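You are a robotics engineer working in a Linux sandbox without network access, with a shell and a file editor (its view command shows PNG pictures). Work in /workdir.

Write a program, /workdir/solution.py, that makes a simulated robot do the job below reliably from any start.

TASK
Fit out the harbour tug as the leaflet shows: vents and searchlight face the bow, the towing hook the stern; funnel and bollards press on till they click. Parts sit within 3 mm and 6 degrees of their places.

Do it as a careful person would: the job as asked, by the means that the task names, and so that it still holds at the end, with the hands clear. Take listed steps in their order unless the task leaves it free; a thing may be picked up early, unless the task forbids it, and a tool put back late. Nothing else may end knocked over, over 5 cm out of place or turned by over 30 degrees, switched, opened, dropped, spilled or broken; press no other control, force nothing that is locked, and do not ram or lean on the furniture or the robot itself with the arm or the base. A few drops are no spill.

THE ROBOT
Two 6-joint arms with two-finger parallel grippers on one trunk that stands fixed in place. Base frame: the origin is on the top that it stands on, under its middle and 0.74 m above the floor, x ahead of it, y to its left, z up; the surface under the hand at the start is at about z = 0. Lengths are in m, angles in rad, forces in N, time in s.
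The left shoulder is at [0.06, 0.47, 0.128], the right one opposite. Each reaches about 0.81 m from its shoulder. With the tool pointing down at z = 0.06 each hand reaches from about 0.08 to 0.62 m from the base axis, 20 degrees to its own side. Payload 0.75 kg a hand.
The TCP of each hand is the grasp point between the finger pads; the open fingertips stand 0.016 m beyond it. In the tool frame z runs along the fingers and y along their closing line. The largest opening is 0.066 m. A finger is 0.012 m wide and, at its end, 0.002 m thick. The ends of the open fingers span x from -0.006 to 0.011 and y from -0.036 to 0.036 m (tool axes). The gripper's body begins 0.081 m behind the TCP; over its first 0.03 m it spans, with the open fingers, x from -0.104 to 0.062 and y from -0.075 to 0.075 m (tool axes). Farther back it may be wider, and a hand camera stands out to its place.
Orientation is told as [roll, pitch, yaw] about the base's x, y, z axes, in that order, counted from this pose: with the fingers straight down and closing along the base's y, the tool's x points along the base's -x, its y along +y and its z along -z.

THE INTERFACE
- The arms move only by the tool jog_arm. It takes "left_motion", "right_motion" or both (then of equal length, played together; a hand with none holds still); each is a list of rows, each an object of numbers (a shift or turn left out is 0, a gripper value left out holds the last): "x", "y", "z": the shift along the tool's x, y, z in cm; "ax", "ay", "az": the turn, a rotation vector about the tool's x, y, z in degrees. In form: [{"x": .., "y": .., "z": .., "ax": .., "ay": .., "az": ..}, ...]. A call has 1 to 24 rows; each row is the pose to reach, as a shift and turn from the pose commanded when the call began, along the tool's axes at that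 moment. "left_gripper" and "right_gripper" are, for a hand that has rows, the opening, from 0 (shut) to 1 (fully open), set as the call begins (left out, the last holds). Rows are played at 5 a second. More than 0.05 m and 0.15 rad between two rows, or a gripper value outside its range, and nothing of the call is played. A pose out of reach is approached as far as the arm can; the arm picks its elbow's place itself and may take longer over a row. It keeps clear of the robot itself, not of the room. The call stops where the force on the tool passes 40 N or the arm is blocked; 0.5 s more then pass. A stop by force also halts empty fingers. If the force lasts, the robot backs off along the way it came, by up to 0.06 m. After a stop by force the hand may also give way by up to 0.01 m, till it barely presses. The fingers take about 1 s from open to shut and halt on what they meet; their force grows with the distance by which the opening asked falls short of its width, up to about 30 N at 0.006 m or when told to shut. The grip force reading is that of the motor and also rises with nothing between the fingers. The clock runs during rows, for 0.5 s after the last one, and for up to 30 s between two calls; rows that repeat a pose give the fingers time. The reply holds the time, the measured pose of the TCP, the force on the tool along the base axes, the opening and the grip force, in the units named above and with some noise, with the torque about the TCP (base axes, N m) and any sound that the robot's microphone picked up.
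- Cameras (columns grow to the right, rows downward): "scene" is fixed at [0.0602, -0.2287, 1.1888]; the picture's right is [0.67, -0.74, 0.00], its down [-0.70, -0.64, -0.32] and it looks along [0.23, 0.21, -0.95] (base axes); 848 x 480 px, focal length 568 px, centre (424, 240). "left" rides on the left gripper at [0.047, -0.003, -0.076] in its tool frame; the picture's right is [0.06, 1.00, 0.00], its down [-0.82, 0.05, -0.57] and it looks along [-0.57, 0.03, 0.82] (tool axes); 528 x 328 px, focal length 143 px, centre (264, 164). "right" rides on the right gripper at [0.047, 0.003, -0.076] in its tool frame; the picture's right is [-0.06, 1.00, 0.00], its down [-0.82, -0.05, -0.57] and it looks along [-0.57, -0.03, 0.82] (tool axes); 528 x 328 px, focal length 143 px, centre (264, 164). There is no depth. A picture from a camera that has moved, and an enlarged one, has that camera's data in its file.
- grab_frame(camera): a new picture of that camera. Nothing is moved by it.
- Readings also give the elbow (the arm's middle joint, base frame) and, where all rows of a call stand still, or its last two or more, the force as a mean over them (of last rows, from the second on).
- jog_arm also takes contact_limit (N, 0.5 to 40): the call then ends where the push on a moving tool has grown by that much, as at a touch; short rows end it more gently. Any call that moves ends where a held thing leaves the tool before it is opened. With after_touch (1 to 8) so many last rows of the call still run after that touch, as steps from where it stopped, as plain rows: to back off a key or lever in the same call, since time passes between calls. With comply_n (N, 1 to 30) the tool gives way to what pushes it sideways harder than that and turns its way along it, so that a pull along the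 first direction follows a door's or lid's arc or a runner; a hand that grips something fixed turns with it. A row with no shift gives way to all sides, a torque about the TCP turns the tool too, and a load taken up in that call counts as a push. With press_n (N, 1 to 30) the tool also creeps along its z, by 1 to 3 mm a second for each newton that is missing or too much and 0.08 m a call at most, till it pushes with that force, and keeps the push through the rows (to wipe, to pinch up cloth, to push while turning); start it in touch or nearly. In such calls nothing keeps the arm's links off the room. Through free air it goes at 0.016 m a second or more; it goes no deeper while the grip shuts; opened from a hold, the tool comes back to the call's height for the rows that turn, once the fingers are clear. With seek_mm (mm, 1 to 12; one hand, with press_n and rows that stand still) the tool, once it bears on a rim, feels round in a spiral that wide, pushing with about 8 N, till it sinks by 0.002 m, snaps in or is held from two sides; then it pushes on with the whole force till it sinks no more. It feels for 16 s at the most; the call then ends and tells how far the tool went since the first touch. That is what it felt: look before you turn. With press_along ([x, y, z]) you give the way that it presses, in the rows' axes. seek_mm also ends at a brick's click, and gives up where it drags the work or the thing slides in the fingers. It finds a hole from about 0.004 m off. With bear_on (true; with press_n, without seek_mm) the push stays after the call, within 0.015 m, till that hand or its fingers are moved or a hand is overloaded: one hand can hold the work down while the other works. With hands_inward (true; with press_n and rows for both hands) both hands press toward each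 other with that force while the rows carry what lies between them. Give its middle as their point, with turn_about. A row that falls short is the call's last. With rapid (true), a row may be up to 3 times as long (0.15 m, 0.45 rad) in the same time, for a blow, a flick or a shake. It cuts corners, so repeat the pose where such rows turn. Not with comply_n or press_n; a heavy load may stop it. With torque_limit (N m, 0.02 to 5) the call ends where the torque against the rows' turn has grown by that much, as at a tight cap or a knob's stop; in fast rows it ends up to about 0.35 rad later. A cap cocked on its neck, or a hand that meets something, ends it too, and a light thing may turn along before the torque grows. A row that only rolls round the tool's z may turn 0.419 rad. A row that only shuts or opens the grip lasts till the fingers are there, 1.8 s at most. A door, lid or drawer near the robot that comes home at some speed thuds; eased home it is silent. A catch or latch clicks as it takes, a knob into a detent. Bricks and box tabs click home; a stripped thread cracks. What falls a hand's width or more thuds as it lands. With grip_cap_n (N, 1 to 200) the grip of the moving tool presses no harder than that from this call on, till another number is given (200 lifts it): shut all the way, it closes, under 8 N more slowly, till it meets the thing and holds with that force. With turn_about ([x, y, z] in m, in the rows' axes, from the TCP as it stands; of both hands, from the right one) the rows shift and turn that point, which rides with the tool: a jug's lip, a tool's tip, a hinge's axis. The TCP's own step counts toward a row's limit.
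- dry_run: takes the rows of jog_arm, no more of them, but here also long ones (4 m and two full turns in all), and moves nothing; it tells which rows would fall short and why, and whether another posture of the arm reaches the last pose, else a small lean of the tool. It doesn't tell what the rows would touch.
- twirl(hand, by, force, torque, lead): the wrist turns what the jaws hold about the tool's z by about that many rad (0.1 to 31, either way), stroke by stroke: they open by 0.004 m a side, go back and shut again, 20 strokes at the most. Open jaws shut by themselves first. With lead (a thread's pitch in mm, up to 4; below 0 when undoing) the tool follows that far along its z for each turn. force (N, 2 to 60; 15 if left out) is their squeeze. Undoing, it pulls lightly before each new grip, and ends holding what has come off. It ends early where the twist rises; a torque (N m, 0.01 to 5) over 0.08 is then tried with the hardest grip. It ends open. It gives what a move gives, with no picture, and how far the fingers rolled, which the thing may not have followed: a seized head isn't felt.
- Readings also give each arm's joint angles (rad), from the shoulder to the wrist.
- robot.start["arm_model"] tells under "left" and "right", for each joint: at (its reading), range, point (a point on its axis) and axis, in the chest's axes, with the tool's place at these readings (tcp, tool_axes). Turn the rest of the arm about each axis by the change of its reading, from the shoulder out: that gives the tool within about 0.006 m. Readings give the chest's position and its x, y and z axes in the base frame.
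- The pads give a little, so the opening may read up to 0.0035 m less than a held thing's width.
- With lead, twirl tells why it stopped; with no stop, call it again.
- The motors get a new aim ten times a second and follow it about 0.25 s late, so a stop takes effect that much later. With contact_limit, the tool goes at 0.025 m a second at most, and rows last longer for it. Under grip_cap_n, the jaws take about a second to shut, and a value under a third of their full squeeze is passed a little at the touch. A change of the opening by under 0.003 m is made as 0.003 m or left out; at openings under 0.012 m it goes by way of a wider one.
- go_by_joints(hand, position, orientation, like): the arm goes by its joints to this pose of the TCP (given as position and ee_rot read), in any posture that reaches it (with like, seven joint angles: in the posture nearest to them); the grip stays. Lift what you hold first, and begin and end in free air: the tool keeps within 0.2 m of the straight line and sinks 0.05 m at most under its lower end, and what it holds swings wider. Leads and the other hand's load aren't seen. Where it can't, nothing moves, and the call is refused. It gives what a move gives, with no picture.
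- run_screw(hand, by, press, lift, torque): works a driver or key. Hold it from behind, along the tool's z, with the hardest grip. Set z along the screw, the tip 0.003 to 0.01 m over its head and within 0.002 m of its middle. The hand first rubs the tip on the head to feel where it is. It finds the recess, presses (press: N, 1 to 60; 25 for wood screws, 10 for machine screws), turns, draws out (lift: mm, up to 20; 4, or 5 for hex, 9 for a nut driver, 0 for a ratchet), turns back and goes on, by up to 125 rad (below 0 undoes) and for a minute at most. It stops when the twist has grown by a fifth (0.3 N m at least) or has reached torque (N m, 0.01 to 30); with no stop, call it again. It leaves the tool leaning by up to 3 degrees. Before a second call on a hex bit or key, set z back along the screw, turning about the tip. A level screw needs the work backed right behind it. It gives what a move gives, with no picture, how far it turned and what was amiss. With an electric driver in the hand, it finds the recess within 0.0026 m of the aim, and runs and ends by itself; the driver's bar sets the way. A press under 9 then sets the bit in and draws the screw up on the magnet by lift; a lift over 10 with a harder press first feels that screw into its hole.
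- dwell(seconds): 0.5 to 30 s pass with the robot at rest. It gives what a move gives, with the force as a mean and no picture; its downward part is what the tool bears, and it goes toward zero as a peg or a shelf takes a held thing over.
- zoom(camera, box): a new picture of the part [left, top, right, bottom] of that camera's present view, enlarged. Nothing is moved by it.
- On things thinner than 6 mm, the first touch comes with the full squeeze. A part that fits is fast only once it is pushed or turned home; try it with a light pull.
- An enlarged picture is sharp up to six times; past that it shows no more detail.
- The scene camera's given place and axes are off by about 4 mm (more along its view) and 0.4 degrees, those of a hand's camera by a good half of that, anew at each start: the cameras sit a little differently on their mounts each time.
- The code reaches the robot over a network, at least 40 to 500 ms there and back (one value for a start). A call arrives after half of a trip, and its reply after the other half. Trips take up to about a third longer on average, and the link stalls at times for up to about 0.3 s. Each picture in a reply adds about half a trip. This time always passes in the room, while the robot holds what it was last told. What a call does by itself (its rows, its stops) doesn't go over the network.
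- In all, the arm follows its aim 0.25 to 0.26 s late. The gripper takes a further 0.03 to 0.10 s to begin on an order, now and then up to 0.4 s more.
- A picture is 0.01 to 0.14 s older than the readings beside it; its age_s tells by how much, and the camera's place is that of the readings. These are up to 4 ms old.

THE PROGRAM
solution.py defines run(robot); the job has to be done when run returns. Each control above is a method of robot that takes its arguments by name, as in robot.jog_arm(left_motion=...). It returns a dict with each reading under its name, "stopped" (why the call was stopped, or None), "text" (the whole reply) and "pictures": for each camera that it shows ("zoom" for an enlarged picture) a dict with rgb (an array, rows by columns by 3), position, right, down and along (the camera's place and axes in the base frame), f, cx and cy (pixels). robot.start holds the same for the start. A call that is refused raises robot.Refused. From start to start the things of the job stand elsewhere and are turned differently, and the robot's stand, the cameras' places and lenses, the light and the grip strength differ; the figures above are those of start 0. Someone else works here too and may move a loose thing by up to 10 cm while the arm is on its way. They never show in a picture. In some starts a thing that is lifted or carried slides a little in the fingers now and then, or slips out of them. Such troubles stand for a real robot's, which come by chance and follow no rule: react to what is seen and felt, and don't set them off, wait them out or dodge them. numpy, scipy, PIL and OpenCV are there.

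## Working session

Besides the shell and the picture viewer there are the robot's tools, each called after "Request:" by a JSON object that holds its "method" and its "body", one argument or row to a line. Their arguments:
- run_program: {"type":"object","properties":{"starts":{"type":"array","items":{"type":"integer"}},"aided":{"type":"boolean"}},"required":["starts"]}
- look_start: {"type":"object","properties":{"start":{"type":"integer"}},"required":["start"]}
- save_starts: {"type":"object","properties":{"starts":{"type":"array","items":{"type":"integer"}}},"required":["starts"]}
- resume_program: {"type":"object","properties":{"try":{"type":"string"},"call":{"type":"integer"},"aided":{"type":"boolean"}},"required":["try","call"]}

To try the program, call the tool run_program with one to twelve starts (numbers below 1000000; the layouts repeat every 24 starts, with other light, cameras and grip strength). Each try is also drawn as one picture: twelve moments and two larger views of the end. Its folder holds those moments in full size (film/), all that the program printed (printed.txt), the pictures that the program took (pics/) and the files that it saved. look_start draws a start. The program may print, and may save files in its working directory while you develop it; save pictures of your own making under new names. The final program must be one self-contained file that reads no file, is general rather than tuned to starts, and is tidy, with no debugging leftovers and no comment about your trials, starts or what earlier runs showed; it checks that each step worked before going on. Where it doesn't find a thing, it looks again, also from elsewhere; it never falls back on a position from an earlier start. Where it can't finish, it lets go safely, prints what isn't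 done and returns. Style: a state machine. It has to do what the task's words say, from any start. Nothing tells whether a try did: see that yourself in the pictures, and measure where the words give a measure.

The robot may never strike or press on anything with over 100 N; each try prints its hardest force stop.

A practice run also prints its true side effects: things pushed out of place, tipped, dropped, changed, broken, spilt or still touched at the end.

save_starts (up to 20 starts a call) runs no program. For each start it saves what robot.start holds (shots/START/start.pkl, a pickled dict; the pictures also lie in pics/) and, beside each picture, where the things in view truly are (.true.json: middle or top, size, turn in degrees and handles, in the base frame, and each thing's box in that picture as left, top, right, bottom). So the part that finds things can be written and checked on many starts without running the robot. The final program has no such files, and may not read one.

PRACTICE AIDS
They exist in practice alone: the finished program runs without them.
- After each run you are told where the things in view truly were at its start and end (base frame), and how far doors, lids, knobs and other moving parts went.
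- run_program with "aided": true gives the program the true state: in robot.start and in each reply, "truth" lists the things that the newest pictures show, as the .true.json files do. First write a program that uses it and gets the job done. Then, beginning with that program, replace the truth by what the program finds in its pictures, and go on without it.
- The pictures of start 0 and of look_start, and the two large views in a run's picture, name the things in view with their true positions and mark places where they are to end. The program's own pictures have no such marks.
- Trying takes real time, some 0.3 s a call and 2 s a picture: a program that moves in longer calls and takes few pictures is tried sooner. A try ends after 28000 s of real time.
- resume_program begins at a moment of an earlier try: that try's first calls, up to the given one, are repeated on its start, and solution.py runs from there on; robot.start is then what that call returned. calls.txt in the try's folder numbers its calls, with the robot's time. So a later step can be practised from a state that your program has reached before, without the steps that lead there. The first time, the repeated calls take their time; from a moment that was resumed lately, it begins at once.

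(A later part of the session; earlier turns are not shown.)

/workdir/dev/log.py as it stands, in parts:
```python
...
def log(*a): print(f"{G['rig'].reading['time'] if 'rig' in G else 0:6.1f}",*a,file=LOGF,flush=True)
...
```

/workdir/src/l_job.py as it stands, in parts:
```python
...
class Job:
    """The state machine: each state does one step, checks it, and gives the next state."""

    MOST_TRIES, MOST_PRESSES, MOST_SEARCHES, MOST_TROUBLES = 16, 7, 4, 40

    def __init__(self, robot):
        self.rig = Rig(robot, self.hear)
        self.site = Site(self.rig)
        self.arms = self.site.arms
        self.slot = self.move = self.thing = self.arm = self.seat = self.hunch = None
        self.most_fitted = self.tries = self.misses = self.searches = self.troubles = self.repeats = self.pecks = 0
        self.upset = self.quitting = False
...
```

```bash
cd /workdir && cat src/k_hand.py | sed -n '/^def go_above/,$p' | sed '/^def grasp/,/^def allow_for_roll/d'; grep -B3 -A12 "EVENT    click False" runs/064_start3373/log.txt | cut -c1-140 | head -60
```

```text
def go_above(site, access, shift, opening=None):
    travel(site, access.arm, access.arm.chain.solve(shifted(access.tool, shift))[0], opening)


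def back_off(site, arm):
    """Takes a hand that was stopped into free air by the roomiest way."""
    here, room, choices = arm.pose(), Room(site.solids()), []
    arm.adrift = False
    for way in (UP, unit(UP - here[:3, 2]), -here[:3, 2]):
        if arm.straight(here, shifted(here, 0.05 * way)) is not None:
            tools = frames(here[:3, 3] + np.outer([0.01, 0.02, 0.035, 0.05], way), here[:3, :3])
            choices.append((room.for_hand(tools, arm.opening()).sum(), way))
    if choices and here[2, 3] < 0.28:
        arm.slide(shifted(here, 0.05 * max(choices, key=lambda choice: choice[0])[1]))
    arm.take_up()
    if arm.aim_guessed:
        park(site, arm)


def holds(arm, width):
    return abs(arm.opening() - width + 0.5 * MM) < max(4 * MM, 0.12 * width) and arm.opening() > 2.5 * MM


def is_empty(arm, width):
    return arm.opening() < max(min(width - 6 * MM, 0.5 * width), 2.5 * MM)


    """Notes that the pads hardly turn round sides in line; tells whether that leaves the grip in doubt."""
    roll = to_twist(inverse(arm.pose() @ thing.grip) @ thing.pose)[3]
    thing.grip = PAD @ from_twist(np.r_[0, 0, 0, 0.7 * roll * thing.grip[:3, 0]]) @ inverse(PAD) @ thing.grip
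    return abs(roll) > 4 * DEG or thing.aboard()


def study_grip(site, arm):
    """Finds in a picture how the part sits in the fingers; gives the fit, or None if it can't be made out."""
    thing = arm.load
    shot = site.rig.shoot(arm.side, apply(arm.pose() @ thing.grip, thing.model.box), 0.012)
    search, best = Search(site, shot, [thing]), None

    def fit_near(grip, shift, turn):
        cov = in_tool(grip, shift, turn)
        return search.judge(thing.kind, locate(thing.model, search.view, shot.tool() @ grip, cov, 3.0, 3000))

    for margin, *doubt in ((0.0, (0.7, 0.4, 0.7), (1, 1.5, 1)), (0.04, (3, 0.6, 3), (2, 9, 2)), (0.1, (5, 1, 5), (6, 20, 6))):
        if not best or best.support < 0.55 or margin < 0.1:
            fit = fit_near(thing.grip, *doubt)
            fit.traced -= 50 * gap(shot.tool() @ thing.grip, fit.pose)[1]
            best = fit if not best or fit.support > best.support + margin and fit.traced > best.traced else best
    for swing in (45, -45, 80, -80):
        if best.support < 0.62:
            fit = fit_near(PAD @ frame(axes=rot_y(swing * DEG)) @ inverse(PAD) @ thing.grip, (3, 0.6, 3), (2, 10, 2))
            best = fit if fit.support > max(best.support, 0.4) + 0.15 and fit.score > 1.5 * best.score + 10 else best
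    if best.support < 0.42:
        return None
    thing.grip = inverse(shot.tool()) @ best.pose
    return best


def study_ground(site, arm, slot):
    """Where pictures show a slot to be, by the hull and by the part that bears the slot."""
    hull = site.learn_from_hull(site.rig.zoom(arm.side, np.array([264, 110]), 0.67))
    seen = np.eye(4) if hull is None else hull @ inverse(site.hull())
    if slot.bearer:
        bearer = slot.bearer.thing
        search, T = Search(site, site.rig.shoot(arm.side, bearer.corners(), 0.008), [bearer]), seen @ bearer.pose
        doubt = level_doubt(T, 1.3, 0.4, 0.3, 1) + search.shot.wobble(T)
        fit = search.judge(bearer.kind, locate(bearer.model, search.view, T, doubt, 3.0, 1500))
        if fit.support > 0.55 and fit.shown > 0.25 and gap(T, fit.pose)[0] < (1 + 6 * fit.shown) * MM:
            return fit.pose @ slot.place
        if fit.support < 0.4 < fit.shown:
            site.doubt_fitted()
    return seen @ site.place_of(slot)


def bear_down(arm, target, force, pace=0.01, rest=0):
    """Lowers the tool toward a pose and pushes down with a force; tells how far above the pose it stays."""
    path = arm.straight(arm.pose(), target)
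    if path is None:
        raise Trouble("the way leaves the arm's reach")
    stopped = arm.follow(np.r_[path, path[-1:]], pace, push=-force * UP, rest=rest)
    if stopped:
        raise Trouble(stopped)
    return arm.pose()[2, 3] - target[2, 3]


def touch_top(arm, slot, tool):
    """Sets the shut fingertips on a part, again if they land so far off its middle that they would cock it."""
    for _ in range(3):
        ease_to(arm, shifted(tool, (slot.kind.entry + 3 * MM) * UP), (0.8, 0.8, 1.5), 3)
        bear_down(arm, tool, 4.0)
        if slot.clicked or np.linalg.norm((arm.pose() - tool)[:2, 3]) < 1.5 * MM:
            break


def press_home(arm, slot, most):
    """Pushes straight down, harder each time, till a click is heard or the force reads as high as it may."""
    here, force = arm.pose(), 9
    while force < (34 if slot.kind.clicks else 14) and not slot.clicked and arm.pushes_down() < most:
        bear_down(arm, frame([*here[:2, 3], arm.pose()[2, 3] - 0.5 * MM], here[:3, :3]), force, 0.012, 2)
        force += 4 if arm.pushes_down() < 27 else 2


def rise_over(seat, pose, model):
    """How far the highest corner of a part's underside stands above its seat."""
    return apply(inverse(seat) @ pose, model.box[::2])[:, 2].max()


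class Hunch:
    """Where, beside the place that the pictures gave, a seat may truly lie."""

    STEP, CATCH = 0.25 * MM, 1.1 * MM

    def __init__(self):
        self.offsets = np.stack(np.meshgrid(*[np.arange(-20, 21) * self.STEP] * 2, [0.0], indexing="ij"), -1)[:, :, 0]
        squares = (self.offsets ** 2).sum(-1)
        self.odds = np.exp(-0.5 * squares / (0.8 * MM) ** 2) + 0.04 * np.exp(-0.5 * squares / (2 * MM) ** 2)

    def best(self):
        return self.offsets.reshape(-1, 3)[cv2.GaussianBlur(self.odds, (0, 0), 0.7 * self.CATCH / self.STEP).argmax()]

    def rule_out(self, offset):
        self.odds *= 1 - 0.85 / (1 + (np.linalg.norm((self.offsets - offset)[..., :2], axis=-1) / self.CATCH) ** 6)


def try_seat(site, arm, slot, seat, hunch, force):
    """Lowers the held part once where its seat most likely is; tells whether it went all the way down."""
    thing, entry = arm.load, arm.load.kind.entry
    tool = shifted(seat, hunch.best()) @ inverse(thing.grip)
    ease_to(arm, shifted(tool, (entry + 3.5 * MM) * UP), (0.6, 0.6, 1.5), 3)
    left = bear_down(arm, shifted(tool, max(0.3 * entry, entry - 6 * MM) * UP), 2.5)
    offset, sank = (arm.pose() @ thing.grip - seat)[:3, 3], left < min(0.7 * entry, 6 * MM) - 2.6 * MM
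    if sank:
        here = arm.pose()
        bear_down(arm, frame([*here[:2, 3], tool[2, 3]], here[:3, :3]), force, rest=2 * thing.kind.clicks)
        study_grip(site, arm)
        if slot.clicked or rise_over(seat, arm.pose() @ thing.grip, thing.model) < min(0.45 * entry, 3.5 * MM):
            return True
    hunch.rule_out(offset)
    here = arm.pose()
    go(arm, shifted(here, (entry + 4 * MM - apply(inverse(seat) @ here @ thing.grip, thing.model.box)[:, 2].min()) * UP))
    return False


def take_up_play(arm, home):
    """Eases a seated part toward its place on the hull, so that the play of stacked joints doesn't add up."""
    off = (home - arm.pose() @ arm.load.grip)[:3, 3] * [1, 1, 0]
    if np.linalg.norm(off) > 1.2 * MM:
        tool = shifted(arm.pose(), np.clip(off, -2 * MM, 2 * MM))
        ease_to(arm, shifted(tool, 1.5 * MM * UP), (0.6, 0.6, 1.2), 3)
        bear_down(arm, tool, 3.0)


def misplacement(kind, seat, pose):
    """The shift and the angle by which a part is off its seat, allowing for its equal turns."""
    low = np.minimum(kind.model.centre, [np.inf, np.inf, 0.02])
    shift = apply(pose, low) - apply(seat, low)
    if kind.turns == ROUND:
        return shift, np.arccos(min(seat[:3, 2] @ pose[:3, 2], 1))
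    return shift, min(gap(seat @ equal, pose)[1] for equal in kind.equals)


def mishaps(kind):
    """The ways in which a part may have missed its seat: raised, on a rim, or turned on its stud; and the doubt about each."""
    yield frame(0.4 * kind.entry * UP), (1.5, 0.4 * kind.entry / MM, 4.0, 4.0)
    if kind.entry < 6 * MM:
        for way in spin(2, np.arange(4) * np.pi / 2)[:, :, 0]:
            length = np.abs(way) @ kind.model.size
            edge, tilt = frame(-length / 2 * way), from_twist(np.r_[0, 0, 0, 4 * MM / length * np.cross(way, UP)])
            yield shifted(edge @ tilt @ inverse(edge), 1.5 * MM * way), (1.2, 0.6, 1.5, 2.0)
    elif kind.turns < ROUND and kind.model.size[0] < 0.03:
        for turn in (6 * DEG, -6 * DEG):
            yield frame(axes=rot_z(turn)), (0.5, 0.3, 0.5, 2.0)


def study_seated(site, shot, thing, seat):
    """Fits a part at its seat and about it; gives the best fit, which tells whether the part is in its place."""
    search, kind, fits = Search(site, shot, [thing]), thing.kind, []
    for mishap, doubt in [(np.eye(4), (0.5, 0.3, 0.5, 2.0)), *mishaps(kind)]:
        T = seat @ mishap
        fits.append(search.judge(kind, locate(kind.model, search.view, T, level_doubt(T, *doubt) + shot.wobble(T), 3.0, 2500)))
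    needed = fits[0].support + (0.12 if fits[0].support > 0.6 else 0.04)
    best = max((fit for fit in fits if fit.support > needed and fit.traced > fits[0].traced),
               key=lambda fit: fit.support, default=fits[0])
    search.vote(thing, seat, level_doubt(seat, 1, 0.5, 1, 2))
    shift, turn = misplacement(kind, seat, best.pose)
    sight = unit(apply(seat, kind.model.centre) - shot.pose()[:3, 3])
    across, along = np.linalg.norm(np.cross(shift, sight)), abs(shift @ sight)
    near = across < np.clip(0.3 * kind.entry, 1.7 * MM, 2.4 * MM) and along < 3.5 * MM and turn < MOST_TURN
    best.seated = best.support > 0.5 and near and shift[2] < kind.entry / 3 and thing.votes.argmax() == 0
    return best


def on_its_stud(kind, seat, pose):
    """Whether a part has entered its seat the right way round, so that a push can take it home."""
    shift, turn = misplacement(kind, seat, pose)
    tilt = np.arccos(min(seat[:3, 2] @ pose[:3, 2], 1))
    on_the_rim = tilt > (12 if kind.entry > 6 * MM else 5.5) * DEG or shift[2] > kind.entry - MM
    return not on_the_rim and np.linalg.norm(shift[:2]) < 3 * MM and turn < np.hypot(tilt, 0.8 * MOST_TURN)


def seen_aslant(site, arm, thing):
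    """Whether a hand's camera has a clear, slanting view of a part from where it is."""
    camera = Camera({**site.rig.wide[arm.side], "rgb": np.empty(site.rig.shapes[arm.side][::-1])}, site.rig.eye(arm.side),
                    site.solids([thing]) + [(solid, arm.pose()) for solid in finger_solids(arm.opening())])
    sight = thing.middle() - camera.pose[:3, 3]
    return (np.linalg.norm(sight) < 0.25 and unit(sight)[2] > -0.85 and unit(sight) @ camera.pose[:3, 2] > 0.75
            and camera.sees(thing.skin()).mean() > 0.7)
 518.0    bear 13 left 0.9
 520.7       move [-0.6  1.8  0.4  0.3 -0.1 -0.1] push 17 [9.7, -10.0, 32.5]
 520.7    bear 17 left 0.4
 520.7 EVENT    click False bollard F 32
 521.9       move [-1.6  1.  -4.9  0.3  0.4  0. ]  
 523.1       move [ 1.5  1.4  1.1 -0.  -0.3 -0.1]  
 525.0 verify @448
 525.0    #186 hull surprise [-0.   0.1  0.1 -0.   0.   0. ] rest [-0.   0.   0.1 -0.   0.   0. ]
 525.0    ground [-0.   0.   0.1 -0.   0.   0. ]
 525.0    #187 seated True bollard sup0.84 n103 tint0.10 sh1.00 s11 [ 0.1 -0.1  0.1 -0.2  0.2 -0.4] v []
 525.0 press @450
 533.3       move [ 0.6 -0.5  0.9 -0.   0.1  0.3]  
 533.3    #188 hull surprise [-0.1 -0.1  0.1 -0.1  0.  -0.1] rest [-0.1 -0.1  0.1 -0.1  0.  -0.1]
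 533.3    ground [-0.1 -0.1  0.1 -0.1  0.  -0.1]
 534.9       move [ 0.7  0.5 -0.6  0.   0.1 -0.2]  
 536.0       move [-1.7 -2.5  1.  -0.2 -0.2 -0.2] push 4 [0.3, -0.9, 14.1]
```

```bash
cd /workdir && for r in 3373 3349; do echo == $r; sed -n '/EVENT    click False/,/HEAR True/p' runs/064_start$r/log.txt | grep "push\|HEAR\|STOP\|click\| press @" | cut -c1-130 | head -34; done
```

```text
== 3373
 520.7 EVENT    click False bollard F 32
 525.0 press @450
 536.0       move [-1.7 -2.5  1.  -0.2 -0.2 -0.2] push 4 [0.3, -0.9, 14.1]
 538.8       move [-2.4 -0.6  1.3 -0.  -0.2 -0.1] push 4 [6.6, -7.5, 10.6]
 542.9       move [-2.5 -1.5  0.8 -0.2 -0.  -0.1] push 4 [-5.1, 3.5, 12.3]
 544.7       move [-0.4 -0.5  0.3 -0.1 -0.3 -0.1] push 9 [-3.8, 4.7, 15.8]
 546.8       move [ 0.2 -1.2  0.9  0.2  0.   0.1] push 13 [-14.4, 15.2, 21.6]
 549.6       move [-0.3  0.3  0.5  0.1 -0.1 -0.2] push 17 [0.6, -1.8, 24.7]
 552.3    STOP jog_arm stopped in row 11 (left hand): the force on the tool passed its limit at 40 N (the readings are from after 
 552.3       move [-0.4 -1.7  1.8 -0.1 -0.5 -0. ] push 21 [3.8, -5.6, 2.4]
 555.4 press @470
 561.2       move [-1.4 -1.9  1.7 -0.4 -0.4 -0.2] push 4 [3.9, -6.4, 18.8]
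 565.5       move [-0.9  0.   2.1 -0.  -0.2 -0.1] push 4 [-9.5, 9.9, 10.2]
 567.2       move [-0.8  0.   0.2  0.1 -0.2 -0. ] push 9 [3.8, -4.9, 17.6]
 569.4    HEAR True press
== 3349
 610.8 EVENT    click False bollard F 38
 615.8 press @460
 629.7       move [-1.1 -0.8  1.4 -0.2  0.1 -0.2] push 4 [-6.8, 8.1, 9.4]
 631.6       move [-0.3  0.1  0.6  0.1 -0.2 -0.1] push 9 [1.7, -1.6, 15.1]
 633.9       move [ 0.3 -0.2  0.4  0.1  0.2 -0.1] push 13 [-4.6, 3.9, 24.7]
 636.9       move [-0.4  2.1  0.2  0.5 -0.3 -0.3] push 17 [-5.2, 3.8, 23.1]
 639.7    STOP jog_arm stopped in row 11 (left hand): the force on the tool passed its limit at 40 N (the readings are from after 
 639.7       move [-0.2 -1.6  1.6 -0.  -0.2  0. ] push 21 [6.7, -6.6, 4.6]
 643.4 press @475
 649.5       move [-1.2 -1.9  1.7 -0.1 -0.1 -0.4] push 4 [-2.4, 2.5, 13.9]
 652.9       move [-1.5  0.4  2.  -0.1 -0.1 -0.4] push 4 [8.9, -9.6, 11.1]
 657.0       move [-0.6 -0.8  1.6 -0.3 -0.3 -0.2] push 4 [3.0, -3.4, 15.3]
 658.9       move [-1.4 -0.3  0.5  0.1 -0.1 -0.2] push 9 [1.3, -1.8, 17.8]
 661.2       move [-1.  -0.8  0.4  0.1 -0.  -0.1] push 13 [-7.1, 8.7, 24.1]
 664.2       move [-1.6  1.3 -0.1  0.3 -0.1 -0.4] push 17 [7.2, -8.3, 30.6]
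 664.2 EVENT    click False bollard F 31
 669.1 press @493
 682.7       move [ 0.3  0.1  1.5  0.  -0.2  0.1] push 4 [-7.9, 10.0, 9.9]
 684.6       move [-0.1  0.   0.4  0.2 -0.2  0.1] push 9 [-7.5, 7.4, 13.3]
 686.9    HEAR True press
```

```bash
cd /workdir && python3 - <<'E'
import glob,re,collections
C=collections.Counter(); bad=[]
for f in sorted(glob.glob('runs/0[5-6]*/log.txt')):
    n=0; last=''
    for l in open(f):
        if ' approach @' in l or ' choose @' in l:
            if n: 
                C[n]+=1
                if n>=3: bad.append((f.split('/')[1],int(f.split('start')[1][:4].strip('/l'))%24,n,last))
            n=0
            if ' approach @' in l: last=l.split('@')[1].strip()[4:70]
        if ' press @' in l: n+=1
print(sorted(C.items()))
for b in bad: print(b)
E
sed -n '/approach.*bollard/,/EVENT    click False/p' runs/064_start3349/log.txt | grep "approach\|TRY\|press @" | tail -5
```

```text
[(1, 320), (2, 1), (3, 3), (4, 1)]
('051_start3181', 13, 3, 'bollard left w12 [52d o14 c3.4 sk0|38d o15 c1.6] seat [110. 100.  ')
('064_start2101', 13, 3, 'bollard left w12 [52d o14 c3.4 sk0|38d o15 c1.6] seat [110. 100.  ')
('064_start3349', 13, 4, 'bollard left w12 [52d o14 c3.4 sk0|38d o15 c1.6] seat [150. 140.  ')
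('064_start3373', 13, 3, 'bollard left w12 [52d o14 c3.4 sk0|38d o15 c1.6] seat [150. 140.  ')
1241.7    TRY wheelhouse roof True 1 [-0.8 -0.5  0.2 -0.4 -0.  -0.2] rise 0.4 lean 0
1251.8 approach @878 searchlight right w15 [1d o14 c0.0 sk0|0d o14 c0.0] seat [ 193. -215.   13.]
1282.6    TRY searchlight True 1 [-0.6 -0.6  0.  -0.3  0.8 -0.4] rise 0.2 lean 2
1291.4 approach @907 mast right w7 [0d o22 c0.0 sk0|0d o14 c0.0] seat [ 537. -406.   66.]
1321.9    TRY mast True 1 [-0.5 -0.6 -0.9  0.  -0.   0.4] rise -0.9 lean 0
```

```bash
cd /workdir && sed -i 's/MOST_TRIES, MOST_PRESSES, MOST_SEARCHES, MOST_TROUBLES = 16, 7, 4, 40/MOST_TRIES, MOST_PRESSES, MOST_SEARCHES, MOST_TROUBLES = 16, 9, 4, 40/' src/l_job.py && dev/mk.sh && python3 dev/names.py solution.py; cp solution.py /tmp/solution_067.py; rm -rf /tmp/src_067; cp -r src /tmp/src_067; diff /tmp/solution_062.py solution.py; grep -n "open(\|imwrite\|pickle\|truth\|print(" solution.py
```

```text
attrs never read []
long lines []
1315c1315
<         self.moves, self.vetted = 0, False
---
>         self.moves, self.vetted, self.allowance = 0, False, 0.0
1520c1520
<     """Tells how much room an arm has among the things that stand about; a load is a model with its grip."""
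---
>     """Tells how much room an arm has among things, plus an allowance; a load is a model with its grip."""
1522,1523c1522,1523
<     def __init__(self, solids):
<         self.cover = Cover(solids, with_berths=True)
---
>     def __init__(self, solids, allowance=0.0):
>         self.cover, self.allowance = Cover(solids, with_berths=True), allowance
1526c1526
<         distance = self.cover.distance(points, most)
---
>         distance = self.cover.distance(points, most) + self.allowance
2281c2281
<     room, lodged = Room(site.solids([thing, *gone], until)), site.lodged(thing)
---
>     room, lodged = Room(site.solids([thing, *gone], until), thing.allowance), site.lodged(thing)
2365c2365
<     arms, room, best = site.arms, Room(site.solids(things)), (None, np.inf, None)
---
>     arms, room, best = site.arms, Room(site.solids(things)), (None, np.inf, site.slots_for(kind)[0])
2411a2412,2422
> def squeeze_in(site, thing):
>     """A move for a part that is only just out of reach, on which the hand does without its margin; or None."""
>     for allowance in (2.5 * MM, 5 * MM):
>         thing.allowance = allowance
>         move = make_room(site, thing) or fetch(site, thing)
>         if move:
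>             return move
>     thing.allowance = 0.0
>     return None
> 
> 
2421c2432
<     return move or later > HARD_COST and (fetch(site, thing) or shove_aside(site, thing)) or None
---
>     return move or later > HARD_COST and (fetch(site, thing) or squeeze_in(site, thing) or shove_aside(site, thing)) or None
2806c2817
<     MOST_TRIES, MOST_PRESSES, MOST_SEARCHES, MOST_TROUBLES = 16, 7, 4, 40
---
>     MOST_TRIES, MOST_PRESSES, MOST_SEARCHES, MOST_TROUBLES = 16, 9, 4, 40
2951a2963
>             move = move or next(filter(None, (squeeze_in(site, thing) for thing in site.loose(kind))), None)
2981c2993
<         held, room = inverse(thing.pose) @ planned.tool, Room(site.solids([thing]))
---
>         held, room = inverse(thing.pose) @ planned.tool, Room(site.solids([thing]), thing.allowance)
2985c2997
<         tool, room = thing.pose @ held, Room(site.solids([thing]))
---
>         tool, room = thing.pose @ held, Room(site.solids([thing]), thing.allowance)
3062c3074
<         thing.moves, thing.vetted, thing.holder = thing.moves + 1, True, None
---
>         thing.moves, thing.vetted, thing.allowance, thing.holder = thing.moves + 1, True, 0.0, None
3240:            print("Not fitted: " + ", ".join(undone))
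3242:            print("In place, but not heard to click: " + ", ".join(unheard))
3244:            print("The tug is fitted out.")
```

Request:
{"method": "run_program", "body": {
  "starts": [2112,2113,2114,2115,2116,2117,2118,2119,2120,2121,2122,2123]
}}

```text
start 2112: the program ran to its end; ended at 1151 s after 816 calls; force stops 0; side effects: none; picture: runs/067_start2112/film.png
truly, at the start (base frame, m): ballast weight middle [0.018, 0.192, 0.011], turned -165.0 degrees; drive motor middle [0.306, 0.299, 0.014], turned -124.0 degrees; battery pack middle [0.329, -0.242, 0.013], turned 24.0 degrees; radio receiver middle [0.201, 0.097, 0.011], turned -62.0 degrees; engine casing middle [0.361, 0.419, 0.023], turned 109.0 degrees; cowl vent middle [0.075, 0.16, 0.021], turned -115.0 degrees; cowl vent middle [0.468, 0.276, 0.021], turned -164.0 degrees; deckhouse middle [0.553, -0.135, 0.025], turned -80.0 degrees; wheelhouse middle [0.54, -0.328, 0.02], turned -83.0 degrees; wheelhouse roof middle [0.331, -0.337, 0.01], turned 64.0 degrees; tug searchlight middle [0.018, -0.122, 0.013], turned -95.0 degrees; mast middle [0.463, 0.027, 0.065], turned 172.0 degrees; anchor winch middle [0.205, -0.11, 0.015], turned 132.0 degrees; towing post middle [0.526, 0.216, 0.014], turned -101.0 degrees; lifeboat middle [0.524, 0.418, 0.013], turned -30.0 degrees; funnel middle [0.169, 0.249, 0.016], turned 69.0 degrees
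truly, at the end (base frame, m): drive motor middle [0.37, 0.13, 0.078], turned -90.0 degrees; engine casing middle [0.37, 0.109, 0.087], turned -90.0 degrees; cowl vent middle [0.388, 0.132, 0.121], turned -90.0 degrees; cowl vent middle [0.353, 0.132, 0.121], turned -91.0 degrees; deckhouse middle [0.369, 0.007, 0.089], turned -90.0 degrees; wheelhouse middle [0.369, -0.009, 0.126], turned 90.0 degrees; wheelhouse roof middle [0.369, -0.009, 0.15], turned 90.0 degrees; tug searchlight middle [0.369, -0.01, 0.164], turned -90.0 degrees; mast middle [0.37, -0.06, 0.143], turned -90.0 degrees; anchor winch middle [0.37, -0.105, 0.093], turned 91.0 degrees; towing post middle [0.37, 0.174, 0.092], turned -90.0 degrees; lifeboat middle [0.37, 0.225, 0.091], turned -90.0 degrees; funnel middle [0.37, 0.089, 0.131], turned -167.0 degrees; deck bollard middle [0.41, -0.072, 0.089], turned -162.0 degrees; deck bollard middle [0.407, 0.215, 0.089], turned -175.0 degrees; deck bollard middle [0.33, -0.072, 0.089], turned -30.0 degrees
The tug is fitted out.

start 2113: the program ran to its end; ended at 1172 s after 837 calls; force stops 0; side effects: none; picture: runs/067_start2113/film.png
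truly, at the start (base frame, m): ballast weight middle [0.21, 0.341, 0.011], turned 164.0 degrees; drive motor middle [0.057, 0.148, 0.014], turned 134.0 degrees; battery pack middle [0.483, 0.123, 0.013], turned 29.0 degrees; radio receiver middle [0.287, 0.1, 0.011], turned -126.0 degrees; engine casing middle [0.414, 0.354, 0.023], turned 121.0 degrees; cowl vent middle [0.264, 0.341, 0.021], turned -173.0 degrees; cowl vent middle [0.099, 0.348, 0.021], turned 92.0 degrees; deckhouse middle [0.345, -0.263, 0.025], turned -85.0 degrees; wheelhouse middle [0.208, -0.11, 0.02], turned -124.0 degrees; wheelhouse roof middle [0.179, -0.309, 0.01], turned 26.0 degrees; tug searchlight middle [0.22, -0.022, 0.013], turned 93.0 degrees; mast middle [0.552, -0.3, 0.065], turned 1.0 degrees; anchor winch middle [0.429, -0.186, 0.015], turned 47.0 degrees; towing post middle [0.496, -0.016, 0.014], turned -146.0 degrees; lifeboat middle [0.228, 0.248, 0.013], turned 137.0 degrees; funnel middle [0.489, 0.043, 0.016], turned 155.0 degrees
truly, at the end (base frame, m): battery pack middle [0.37, 0.028, 0.077], turned 90.0 degrees; engine casing middle [0.37, 0.109, 0.087], turned -90.0 degrees; cowl vent middle [0.388, 0.132, 0.121], turned -90.0 degrees; cowl vent middle [0.352, 0.132, 0.121], turned -90.0 degrees; deckhouse middle [0.37, 0.007, 0.089], turned -90.0 degrees; wheelhouse middle [0.37, -0.009, 0.126], turned 90.0 degrees; wheelhouse roof middle [0.369, -0.009, 0.15], turned -90.0 degrees; tug searchlight middle [0.369, -0.009, 0.164], turned -90.0 degrees; mast middle [0.37, -0.06, 0.143], turned 90.0 degrees; anchor winch middle [0.37, -0.105, 0.093], turned -90.0 degrees; towing post middle [0.37, 0.174, 0.092], turned -90.0 degrees; lifeboat middle [0.37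, 0.225, 0.091], turned 90.0 degrees; funnel middle [0.37, 0.089, 0.131], turned -144.0 degrees; deck bollard middle [0.33, -0.072, 0.089], turned -26.0 degrees; deck bollard middle [0.333, 0.215, 0.089], turned 134.0 degrees; deck bollard middle [0.407, 0.215, 0.089], turned 178.0 degrees
The tug is fitted out.

start 2114: the program ran to its end; ended at 1119 s after 715 calls; force stops 0; side effects: none; picture: runs/067_start2114/film.png
truly, at the start (base frame, m): ballast weight middle [0.125, -0.012, 0.011], turned 100.0 degrees; drive motor middle [0.274, 0.407, 0.014], turned 7.0 degrees; battery pack middle [0.496, -0.105, 0.013], turned 117.0 degrees; radio receiver middle [0.167, -0.349, 0.011], turned 153.0 degrees; engine casing middle [0.463, 0.346, 0.023], turned -39.0 degrees; cowl vent middle [0.491, 0.14, 0.021], turned -39.0 degrees; cowl vent middle [0.495, 0.21, 0.021], turned 157.0 degrees; deckhouse middle [0.493, 0.005, 0.025], turned -13.0 degrees; wheelhouse middle [0.259, -0.357, 0.02], turned -151.0 degrees; wheelhouse roof middle [0.211, -0.203, 0.01], turned 91.0 degrees; tug searchlight middle [0.203, -0.097, 0.013], turned 109.0 degrees; mast middle [0.448, -0.222, 0.065], turned -137.0 degrees; anchor winch middle [0.094, -0.159, 0.015], turned -4.0 degrees; towing post middle [0.154, 0.321, 0.014], turned 54.0 degrees; lifeboat middle [0.2, -0.045, 0.013], turned -150.0 degrees; funnel middle [0.252, 0.264, 0.016], turned 148.0 degrees
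truly, at the end (base frame, m): ballast weight middle [0.37, 0.087, 0.075], turned -90.0 degrees; engine casing middle [0.37, 0.108, 0.087], turned -90.0 degrees; cowl vent middle [0.352, 0.131, 0.121], turned -90.0 degrees; cowl vent middle [0.388, 0.131, 0.121], turned -90.0 degrees; deckhouse middle [0.37, 0.008, 0.089], turned -90.0 degrees; wheelhouse middle [0.37, -0.008, 0.126], turned 90.0 degrees; wheelhouse roof middle [0.37, -0.008, 0.15], turned 90.0 degrees; tug searchlight middle [0.37, -0.009, 0.164], turned -90.0 degrees; mast middle [0.37, -0.06, 0.144], turned -91.0 degrees; anchor winch middle [0.37, -0.105, 0.093], turned 90.0 degrees; towing post middle [0.37, 0.174, 0.092], turned -90.0 degrees; lifeboat middle [0.37, 0.225, 0.091], turned -90.0 degrees; funnel middle [0.37, 0.088, 0.131], turned -135.0 degrees; deck bollard middle [0.333, 0.215, 0.089], turned 27.0 degrees; deck bollard middle [0.33, -0.072, 0.089], turned -39.0 degrees; deck bollard middle [0.407, 0.215, 0.089], turned -177.0 degrees
The tug is fitted out.

start 2115: the program ran to its end; ended at 1295 s after 800 calls; force stops 0; side effects: none; picture: runs/067_start2115/film.png
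truly, at the start (base frame, m): ballast weight middle [0.126, -0.041, 0.011], turned 2.0 degrees; drive motor middle [0.334, 0.391, 0.014], turned -112.0 degrees; battery pack middle [0.254, -0.283, 0.013], turned -47.0 degrees; radio receiver middle [0.207, 0.166, 0.011], turned -1.0 degrees; engine casing middle [0.133, 0.069, 0.023], turned 71.0 degrees; cowl vent middle [0.271, 0.173, 0.021], turned 54.0 degrees; cowl vent middle [0.39, 0.397, 0.021], turned -38.0 degrees; deckhouse middle [0.567, -0.317, 0.025], turned 107.0 degrees; wheelhouse middle [0.124, -0.124, 0.02], turned 12.0 degrees; wheelhouse roof middle [0.254, -0.036, 0.01], turned 88.0 degrees; tug searchlight middle [0.491, -0.192, 0.013], turned -92.0 degrees; mast middle [0.365, -0.206, 0.065], turned -151.0 degrees; anchor winch middle [0.504, -0.14, 0.015], turned 140.0 degrees; towing post middle [0.27, 0.126, 0.014], turned -21.0 degrees; lifeboat middle [0.09, 0.341, 0.013], turned 33.0 degrees; funnel middle [0.477, 0.124, 0.016], turned 153.0 degrees
truly, at the end (base frame, m): ballast weight middle [0.37, 0.087, 0.075], turned 90.0 degrees; drive motor middle [0.37, 0.13, 0.078], turned 90.0 degrees; radio receiver middle [0.37, -0.014, 0.075], turned 90.0 degrees; engine casing middle [0.369, 0.109, 0.087], turned -90.0 degrees; cowl vent middle [0.351, 0.132, 0.121], turned -91.0 degrees; cowl vent middle [0.388, 0.132, 0.121], turned -90.0 degrees; deckhouse middle [0.369, 0.007, 0.089], turned -90.0 degrees; wheelhouse middle [0.369, -0.009, 0.126], turned 90.0 degrees; wheelhouse roof middle [0.369, -0.009, 0.15], turned 90.0 degrees; tug searchlight middle [0.369, -0.009, 0.164], turned -90.0 degrees; mast middle [0.37, -0.06, 0.143], turned 90.0 degrees; anchor winch middle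 [0.37, -0.105, 0.093], turned 90.0 degrees; towing post middle [0.37, 0.174, 0.092], turned -89.0 degrees; lifeboat middle [0.37, 0.225, 0.091], turned 90.0 degrees; funnel middle [0.369, 0.089, 0.131], turned 138.0 degrees; deck bollard middle [0.407, 0.215, 0.089], turned 142.0 degrees
The tug is fitted out.

start 2116: the program ran to its end; ended at 1309 s after 895 calls; force stops 0; side effects: none; picture: runs/067_start2116/film.png
truly, at the start (base frame, m): ballast weight middle [0.394, 0.202, 0.011], turned 71.0 degrees; drive motor middle [0.277, 0.121, 0.014], turned -36.0 degrees; battery pack middle [0.467, -0.208, 0.013], turned 88.0 degrees; radio receiver middle [0.094, -0.175, 0.011], turned -145.0 degrees; engine casing middle [0.073, 0.104, 0.023], turned 171.0 degrees; cowl vent middle [0.445, 0.191, 0.021], turned 67.0 degrees; deckhouse middle [0.121, -0.029, 0.025], turned -27.0 degrees; wheelhouse middle [0.435, -0.307, 0.02], turned -98.0 degrees; wheelhouse roof middle [0.582, -0.312, 0.01], turned 170.0 degrees; tug searchlight middle [0.421, -0.412, 0.013], turned -96.0 degrees; mast middle [0.336, -0.325, 0.065], turned 173.0 degrees; anchor winch middle [0.235, -0.12, 0.015], turned -180.0 degrees; towing post middle [0.193, 0.183, 0.014], turned 68.0 degrees; lifeboat middle [0.272, 0.333, 0.013], turned 82.0 degrees; funnel middle [0.467, 0.263, 0.016], turned 43.0 degrees; deck bollard middle [0.07, 0.224, 0.008], turned 112.0 degrees
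truly, at the end (base frame, m): engine casing middle [0.369, 0.009, 0.087], turned -90.0 degrees; cowl vent middle [0.387, 0.033, 0.121], turned -90.0 degrees; cowl vent middle [0.352, 0.032, 0.121], turned -90.0 degrees; deckhouse middle [0.369, -0.093, 0.089], turned -90.0 degrees; wheelhouse middle [0.37, -0.108, 0.126], turned -90.0 degrees; wheelhouse roof middle [0.37, -0.108, 0.15], turned 90.0 degrees; tug searchlight middle [0.37, -0.108, 0.164], turned -90.0 degrees; mast middle [0.37, -0.16, 0.143], turned 90.0 degrees; anchor winch middle [0.37, -0.205, 0.093], turned 90.0 degrees; towing post middle [0.37, 0.074, 0.092], turned -90.0 degrees; lifeboat middle [0.37, 0.125, 0.091], turned 90.0 degrees; funnel middle [0.369, -0.011, 0.131], turned 114.0 degrees; deck bollard middle [0.407, 0.115, 0.089], turned 170.0 degrees; deck bollard middle [0.333, 0.115, 0.089], turned 26.0 degrees; deck bollard middle [0.33, -0.172, 0.089], turned -20.0 degrees; deck bollard middle [0.41, -0.172, 0.089], turned 117.0 degrees
The tug is fitted out.

start 2117: the program ran to its end; ended at 1324 s after 767 calls; force stops 0; side effects: none; picture: runs/067_start2117/film.png
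truly, at the start (base frame, m): ballast weight middle [0.157, -0.073, 0.011], turned -103.0 degrees; drive motor middle [0.35, 0.221, 0.014], turned 114.0 degrees; battery pack middle [0.208, 0.014, 0.013], turned -19.0 degrees; radio receiver middle [0.223, -0.073, 0.011], turned 62.0 degrees; engine casing middle [0.445, 0.07, 0.023], turned -19.0 degrees; cowl vent middle [0.293, 0.262, 0.021], turned -63.0 degrees; cowl vent middle [0.046, 0.12, 0.021], turned -10.0 degrees; deckhouse middle [0.078, -0.279, 0.025], turned 69.0 degrees; wheelhouse middle [0.303, -0.481, 0.02], turned 23.0 degrees; wheelhouse roof middle [0.434, -0.249, 0.01], turned 34.0 degrees; tug searchlight middle [0.091, -0.047, 0.013], turned 166.0 degrees; mast middle [0.268, -0.317, 0.065], turned -152.0 degrees; anchor winch middle [0.241, -0.254, 0.015], turned -22.0 degrees; towing post middle [0.221, -0.125, 0.014], turned -34.0 degrees; lifeboat middle [0.088, 0.187, 0.013], turned -151.0 degrees; funnel middle [0.193, 0.171, 0.016], turned 10.0 degrees
truly, at the end (base frame, m): drive motor middle [0.32, 0.029, 0.078], turned -90.0 degrees; engine casing middle [0.32, 0.008, 0.087], turned -90.0 degrees; cowl vent middle [0.338, 0.031, 0.121], turned -90.0 degrees; cowl vent middle [0.302, 0.031, 0.121], turned -89.0 degrees; deckhouse middle [0.32, -0.093, 0.089], turned -90.0 degrees; wheelhouse middle [0.32, -0.109, 0.126], turned -90.0 degrees; wheelhouse roof middle [0.32, -0.108, 0.15], turned -90.0 degrees; tug searchlight middle [0.32, -0.108, 0.164], turned -90.0 degrees; mast middle [0.32, -0.16, 0.143], turned 90.0 degrees; anchor winch middle [0.32, -0.205, 0.093], turned -90.0 degrees; towing post middle [0.32, 0.074, 0.092], turned -91.0 degrees; lifeboat middle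 [0.32, 0.125, 0.091], turned 90.0 degrees; funnel middle [0.32, -0.012, 0.131], turned -149.0 degrees; deck bollard middle [0.283, 0.115, 0.089], turned -179.0 degrees; deck bollard middle [0.36, -0.172, 0.089], turned -155.0 degrees; deck bollard middle [0.357, 0.115, 0.089], turned 180.0 degrees
The tug is fitted out.

start 2118: the program ran to its end; ended at 1014 s after 814 calls; force stops 0; side effects: none; picture: runs/067_start2118/film.png
truly, at the start (base frame, m): ballast weight middle [0.128, 0.272, 0.011], turned 76.0 degrees; drive motor middle [0.168, -0.005, 0.014], turned 3.0 degrees; battery pack middle [0.444, -0.191, 0.013], turned 131.0 degrees; radio receiver middle [0.249, 0.21, 0.011], turned -141.0 degrees; engine casing middle [0.259, 0.353, 0.023], turned -167.0 degrees; cowl vent middle [0.429, 0.235, 0.021], turned -15.0 degrees; cowl vent middle [0.082, -0.01, 0.021], turned -39.0 degrees; deckhouse middle [0.47, -0.329, 0.025], turned -35.0 degrees; wheelhouse middle [0.436, -0.081, 0.02], turned -172.0 degrees; wheelhouse roof middle [-0.022, -0.203, 0.01], turned -76.0 degrees; tug searchlight middle [0.19, 0.045, 0.013], turned 6.0 degrees; mast middle [0.249, -0.269, 0.065], turned 14.0 degrees; anchor winch middle [0.13, -0.242, 0.015], turned -169.0 degrees; towing post middle [0.238, -0.124, 0.014], turned 102.0 degrees; lifeboat middle [0.179, 0.16, 0.013], turned 139.0 degrees; funnel middle [0.431, 0.125, 0.016], turned 2.0 degrees
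truly, at the end (base frame, m): ballast weight middle [0.32, 0.038, 0.075], turned 90.0 degrees; drive motor middle [0.32, 0.08, 0.078], turned 90.0 degrees; radio receiver middle [0.32, -0.064, 0.075], turned 89.0 degrees; engine casing middle [0.32, 0.059, 0.087], turned -90.0 degrees; cowl vent middle [0.337, 0.082, 0.121], turned -90.0 degrees; cowl vent middle [0.302, 0.082, 0.121], turned -90.0 degrees; deckhouse middle [0.32, -0.043, 0.089], turned -90.0 degrees; wheelhouse middle [0.319, -0.059, 0.126], turned 90.0 degrees; wheelhouse roof middle [0.32, -0.059, 0.15], turned -90.0 degrees; tug searchlight middle [0.32, -0.059, 0.164], turned -90.0 degrees; mast middle [0.32, -0.11, 0.143], turned -90.0 degrees; anchor winch middle [0.32, -0.155, 0.093], turned -90.0 degrees; towing post middle [0.32, 0.125, 0.092], turned -90.0 degrees; lifeboat middle [0.32, 0.175, 0.091], turned 90.0 degrees; funnel middle [0.32, 0.039, 0.131], turned -156.0 degrees; deck bollard middle [0.357, 0.165, 0.089], turned 173.0 degrees
The tug is fitted out.

start 2119: the program ran to its end; ended at 1343 s after 786 calls; force stops 0; side effects: none; picture: runs/067_start2119/film.png
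truly, at the start (base frame, m): ballast weight middle [0.14, 0.234, 0.011], turned -35.0 degrees; drive motor middle [0.337, 0.423, 0.014], turned 7.0 degrees; battery pack middle [0.12, -0.15, 0.013], turned -154.0 degrees; radio receiver middle [0.088, -0.243, 0.011], turned 82.0 degrees; engine casing middle [0.286, 0.304, 0.023], turned 73.0 degrees; cowl vent middle [0.026, 0.187, 0.021], turned -28.0 degrees; cowl vent middle [0.155, 0.334, 0.021], turned -108.0 degrees; deckhouse middle [0.3, -0.248, 0.025], turned 72.0 degrees; wheelhouse middle [0.164, 0.004, 0.02], turned -56.0 degrees; wheelhouse roof middle [0.412, -0.036, 0.01], turned 115.0 degrees; tug searchlight middle [0.399, -0.243, 0.013], turned 29.0 degrees; mast middle [0.358, 0.039, 0.065], turned 44.0 degrees; anchor winch middle [0.169, -0.225, 0.015], turned 126.0 degrees; towing post middle [0.166, 0.069, 0.014], turned -125.0 degrees; lifeboat middle [0.401, 0.187, 0.013], turned 93.0 degrees; funnel middle [0.214, 0.445, 0.016], turned 0.0 degrees
truly, at the end (base frame, m): engine casing middle [0.27, 0.108, 0.087], turned -90.0 degrees; cowl vent middle [0.288, 0.131, 0.121], turned -90.0 degrees; cowl vent middle [0.252, 0.131, 0.121], turned -90.0 degrees; deckhouse middle [0.271, 0.008, 0.089], turned -90.0 degrees; wheelhouse middle [0.271, -0.008, 0.126], turned -90.0 degrees; wheelhouse roof middle [0.271, -0.008, 0.15], turned -90.0 degrees; tug searchlight middle [0.272, -0.008, 0.164], turned -89.0 degrees; mast middle [0.27, -0.06, 0.143], turned -90.0 degrees; anchor winch middle [0.27, -0.105, 0.093], turned -90.0 degrees; towing post middle [0.27, 0.174, 0.092], turned -90.0 degrees; lifeboat middle [0.27, 0.225, 0.091], turned 90.0 degrees; funnel middle [0.27, 0.088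, 0.131], turned -149.0 degrees; deck bollard middle [0.23, -0.072, 0.089], turned 130.0 degrees; deck bollard middle [0.307, 0.215, 0.089], turned -132.0 degrees; deck bollard middle [0.31, -0.072, 0.089], turned -144.0 degrees; deck bollard middle [0.233, 0.215, 0.089], turned -42.0 degrees
The tug is fitted out.

start 2120: the program ran to its end; ended at 1196 s after 819 calls; force stops 0; side effects: none; picture: runs/067_start2120/film.png
truly, at the start (base frame, m): ballast weight middle [0.078, -0.078, 0.011], turned -67.0 degrees; drive motor middle [0.517, 0.038, 0.014], turned 159.0 degrees; battery pack middle [0.26, -0.082, 0.013], turned -123.0 degrees; radio receiver middle [0.239, -0.001, 0.011], turned -52.0 degrees; engine casing middle [0.395, 0.362, 0.023], turned -102.0 degrees; cowl vent middle [0.224, 0.292, 0.021], turned -137.0 degrees; cowl vent middle [0.477, 0.158, 0.021], turned 157.0 degrees; deckhouse middle [0.49, -0.063, 0.025], turned 17.0 degrees; wheelhouse middle [0.414, -0.364, 0.02], turned 37.0 degrees; wheelhouse roof middle [0.32, -0.336, 0.01], turned 136.0 degrees; tug searchlight middle [0.21, -0.194, 0.013], turned -75.0 degrees; mast middle [0.454, -0.223, 0.065], turned 89.0 degrees; anchor winch middle [0.145, -0.266, 0.015], turned -90.0 degrees; towing post middle [0.145, 0.146, 0.014], turned 61.0 degrees; lifeboat middle [0.481, 0.299, 0.013], turned -106.0 degrees; funnel middle [0.254, 0.166, 0.016], turned 2.0 degrees
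truly, at the end (base frame, m): engine casing middle [0.369, 0.059, 0.087], turned -90.0 degrees; cowl vent middle [0.387, 0.082, 0.121], turned -90.0 degrees; cowl vent middle [0.352, 0.082, 0.121], turned -90.0 degrees; deckhouse middle [0.37, -0.043, 0.089], turned -90.0 degrees; wheelhouse middle [0.369, -0.059, 0.126], turned 90.0 degrees; wheelhouse roof middle [0.37, -0.059, 0.15], turned -90.0 degrees; tug searchlight middle [0.37, -0.059, 0.164], turned -91.0 degrees; mast middle [0.37, -0.11, 0.143], turned 90.0 degrees; anchor winch middle [0.37, -0.155, 0.093], turned 90.0 degrees; towing post middle [0.37, 0.124, 0.092], turned -90.0 degrees; lifeboat middle [0.37, 0.175, 0.091], turned 90.0 degrees; funnel middle [0.369, 0.039, 0.131], turned 140.0 degrees; deck bollard middle [0.407, 0.165, 0.089], turned -155.0 degrees; deck bollard middle [0.41, -0.122, 0.089], turned -165.0 degrees; deck bollard middle [0.33, -0.122, 0.089], turned -33.0 degrees; deck bollard middle [0.333, 0.165, 0.089], turned 176.0 degrees
The tug is fitted out.

start 2121: the program ran to its end; ended at 1207 s after 873 calls; force stops 0; side effects: none; picture: runs/067_start2121/film.png
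truly, at the start (base frame, m): ballast weight middle [0.233, -0.092, 0.011], turned -155.0 degrees; drive motor middle [0.397, 0.235, 0.014], turned -105.0 degrees; battery pack middle [0.189, 0.028, 0.013], turned 9.0 degrees; radio receiver middle [0.122, -0.064, 0.011], turned -125.0 degrees; engine casing middle [0.369, 0.398, 0.023], turned -41.0 degrees; cowl vent middle [0.498, 0.075, 0.021], turned 110.0 degrees; cowl vent middle [0.185, 0.128, 0.021], turned 65.0 degrees; deckhouse middle [0.425, -0.357, 0.025], turned -4.0 degrees; wheelhouse middle [0.265, 0.132, 0.02], turned -19.0 degrees; wheelhouse roof middle [0.069, -0.236, 0.01], turned 145.0 degrees; tug searchlight middle [0.324, -0.34, 0.013], turned -78.0 degrees; anchor winch middle [0.236, -0.252, 0.015], turned 91.0 degrees; towing post middle [0.485, -0.103, 0.014], turned 162.0 degrees; lifeboat middle [0.269, 0.322, 0.013], turned 7.0 degrees; funnel middle [0.223, 0.395, 0.016], turned 127.0 degrees; deck bollard middle [0.296, -0.188, 0.008], turned -33.0 degrees
truly, at the end (base frame, m): battery pack middle [0.37, -0.021, 0.077], turned -90.0 degrees; engine casing middle [0.369, 0.059, 0.087], turned -90.0 degrees; cowl vent middle [0.387, 0.082, 0.121], turned -90.0 degrees; cowl vent middle [0.351, 0.082, 0.121], turned -90.0 degrees; deckhouse middle [0.37, -0.042, 0.089], turned -90.0 degrees; wheelhouse middle [0.37, -0.058, 0.126], turned -90.0 degrees; wheelhouse roof middle [0.37, -0.059, 0.15], turned -90.0 degrees; tug searchlight middle [0.37, -0.059, 0.164], turned -90.0 degrees; mast middle [0.37, -0.11, 0.143], turned 90.0 degrees; anchor winch middle [0.37, -0.155, 0.093], turned 91.0 degrees; towing post middle [0.37, 0.124, 0.092], turned -90.0 degrees; lifeboat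 middle [0.37, 0.175, 0.091], turned 90.0 degrees; funnel middle [0.369, 0.039, 0.131], turned 122.0 degrees; deck bollard middle [0.41, -0.122, 0.089], turned -174.0 degrees; deck bollard middle [0.333, 0.165, 0.089], turned -1.0 degrees; deck bollard middle [0.407, 0.165, 0.089], turned -145.0 degrees
The tug is fitted out.

start 2122: the program ran to its end; ended at 1618 s after 1014 calls; force stops 0; side effects: none; picture: runs/067_start2122/film.png
truly, at the start (base frame, m): ballast weight middle [0.122, 0.011, 0.011], turned 130.0 degrees; drive motor middle [0.206, 0.201, 0.014], turned -110.0 degrees; battery pack middle [0.093, -0.172, 0.013], turned 50.0 degrees; radio receiver middle [0.16, -0.061, 0.011], turned -42.0 degrees; engine casing middle [0.313, 0.321, 0.023], turned -89.0 degrees; cowl vent middle [0.105, 0.18, 0.021], turned -71.0 degrees; cowl vent middle [0.213, 0.265, 0.021], turned 139.0 degrees; deckhouse middle [0.214, -0.239, 0.025], turned -124.0 degrees; wheelhouse middle [0.421, -0.064, 0.02], turned 150.0 degrees; wheelhouse roof middle [0.536, -0.248, 0.01], turned 172.0 degrees; tug searchlight middle [0.168, -0.118, 0.013], turned 102.0 degrees; mast middle [0.42, 0.024, 0.065], turned -14.0 degrees; anchor winch middle [0.026, -0.119, 0.015], turned -161.0 degrees; towing post middle [0.377, 0.132, 0.014], turned -53.0 degrees; lifeboat middle [-0.007, 0.177, 0.013], turned -156.0 degrees; funnel middle [0.367, 0.056, 0.016], turned -90.0 degrees
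truly, at the end (base frame, m): engine casing middle [0.269, 0.058, 0.087], turned -90.0 degrees; cowl vent middle [0.288, 0.081, 0.121], turned -90.0 degrees; cowl vent middle [0.252, 0.081, 0.121], turned -90.0 degrees; deckhouse middle [0.27, -0.043, 0.089], turned -90.0 degrees; wheelhouse middle [0.27, -0.059, 0.126], turned -90.0 degrees; wheelhouse roof middle [0.269, -0.059, 0.15], turned 91.0 degrees; tug searchlight middle [0.269, -0.059, 0.164], turned -90.0 degrees; mast middle [0.27, -0.11, 0.143], turned -90.0 degrees; anchor winch middle [0.27, -0.155, 0.093], turned 90.0 degrees; towing post middle [0.27, 0.124, 0.092], turned -90.0 degrees; lifeboat middle [0.27, 0.175, 0.091], turned -90.0 degrees; funnel middle [0.269, 0.038, 0.131], turned -117.0 degrees; deck bollard middle [0.233, 0.165, 0.089], turned 155.0 degrees; deck bollard middle [0.307, 0.165, 0.089], turned 120.0 degrees; deck bollard middle [0.23, -0.122, 0.089], turned -6.0 degrees; deck bollard middle [0.31, -0.122, 0.089], turned -157.0 degrees
The tug is fitted out.

start 2123: the program ran to its end; ended at 1186 s after 843 calls; force stops 0; side effects: none; picture: runs/067_start2123/film.png
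truly, at the start (base frame, m): ballast weight middle [0.226, 0.144, 0.011], turned -83.0 degrees; drive motor middle [0.439, 0.121, 0.014], turned -177.0 degrees; battery pack middle [0.053, -0.095, 0.013], turned -173.0 degrees; radio receiver middle [0.252, -0.448, 0.011], turned -39.0 degrees; engine casing middle [0.204, 0.275, 0.023], turned 63.0 degrees; cowl vent middle [0.207, -0.143, 0.021], turned -63.0 degrees; cowl vent middle [0.201, 0.03, 0.021], turned -102.0 degrees; deckhouse middle [0.369, -0.358, 0.025], turned 168.0 degrees; wheelhouse middle [0.142, -0.302, 0.02], turned -101.0 degrees; wheelhouse roof middle [-0.051, -0.285, 0.01], turned -112.0 degrees; tug searchlight middle [0.232, -0.015, 0.013], turned -134.0 degrees; mast middle [0.44, -0.249, 0.065], turned -149.0 degrees; anchor winch middle [0.195, -0.201, 0.015], turned 111.0 degrees; towing post middle [0.153, -0.03, 0.014], turned -40.0 degrees; lifeboat middle [0.426, -0.001, 0.013], turned 0.0 degrees; funnel middle [0.331, 0.233, 0.016], turned 8.0 degrees
truly, at the end (base frame, m): engine casing middle [0.32, -0.041, 0.087], turned -90.0 degrees; cowl vent middle [0.302, -0.018, 0.121], turned -90.0 degrees; cowl vent middle [0.338, -0.018, 0.121], turned -91.0 degrees; deckhouse middle [0.32, -0.142, 0.089], turned -90.0 degrees; wheelhouse middle [0.32, -0.158, 0.126], turned 90.0 degrees; wheelhouse roof middle [0.321, -0.158, 0.15], turned -90.0 degrees; tug searchlight middle [0.321, -0.159, 0.164], turned -90.0 degrees; mast middle [0.32, -0.21, 0.143], turned -90.0 degrees; anchor winch middle [0.32, -0.255, 0.093], turned -90.0 degrees; towing post middle [0.32, 0.024, 0.092], turned -90.0 degrees; lifeboat middle [0.32, 0.075, 0.091], turned -90.0 degrees; funnel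 middle [0.32, -0.061, 0.131], turned 139.0 degrees; deck bollard middle [0.357, 0.065, 0.089], turned -150.0 degrees; deck bollard middle [0.36, -0.222, 0.089], turned -130.0 degrees; deck bollard middle [0.28, -0.222, 0.089], turned -17.0 degrees; deck bollard middle [0.283, 0.065, 0.089], turned -11.0 degrees
The tug is fitted out.
```

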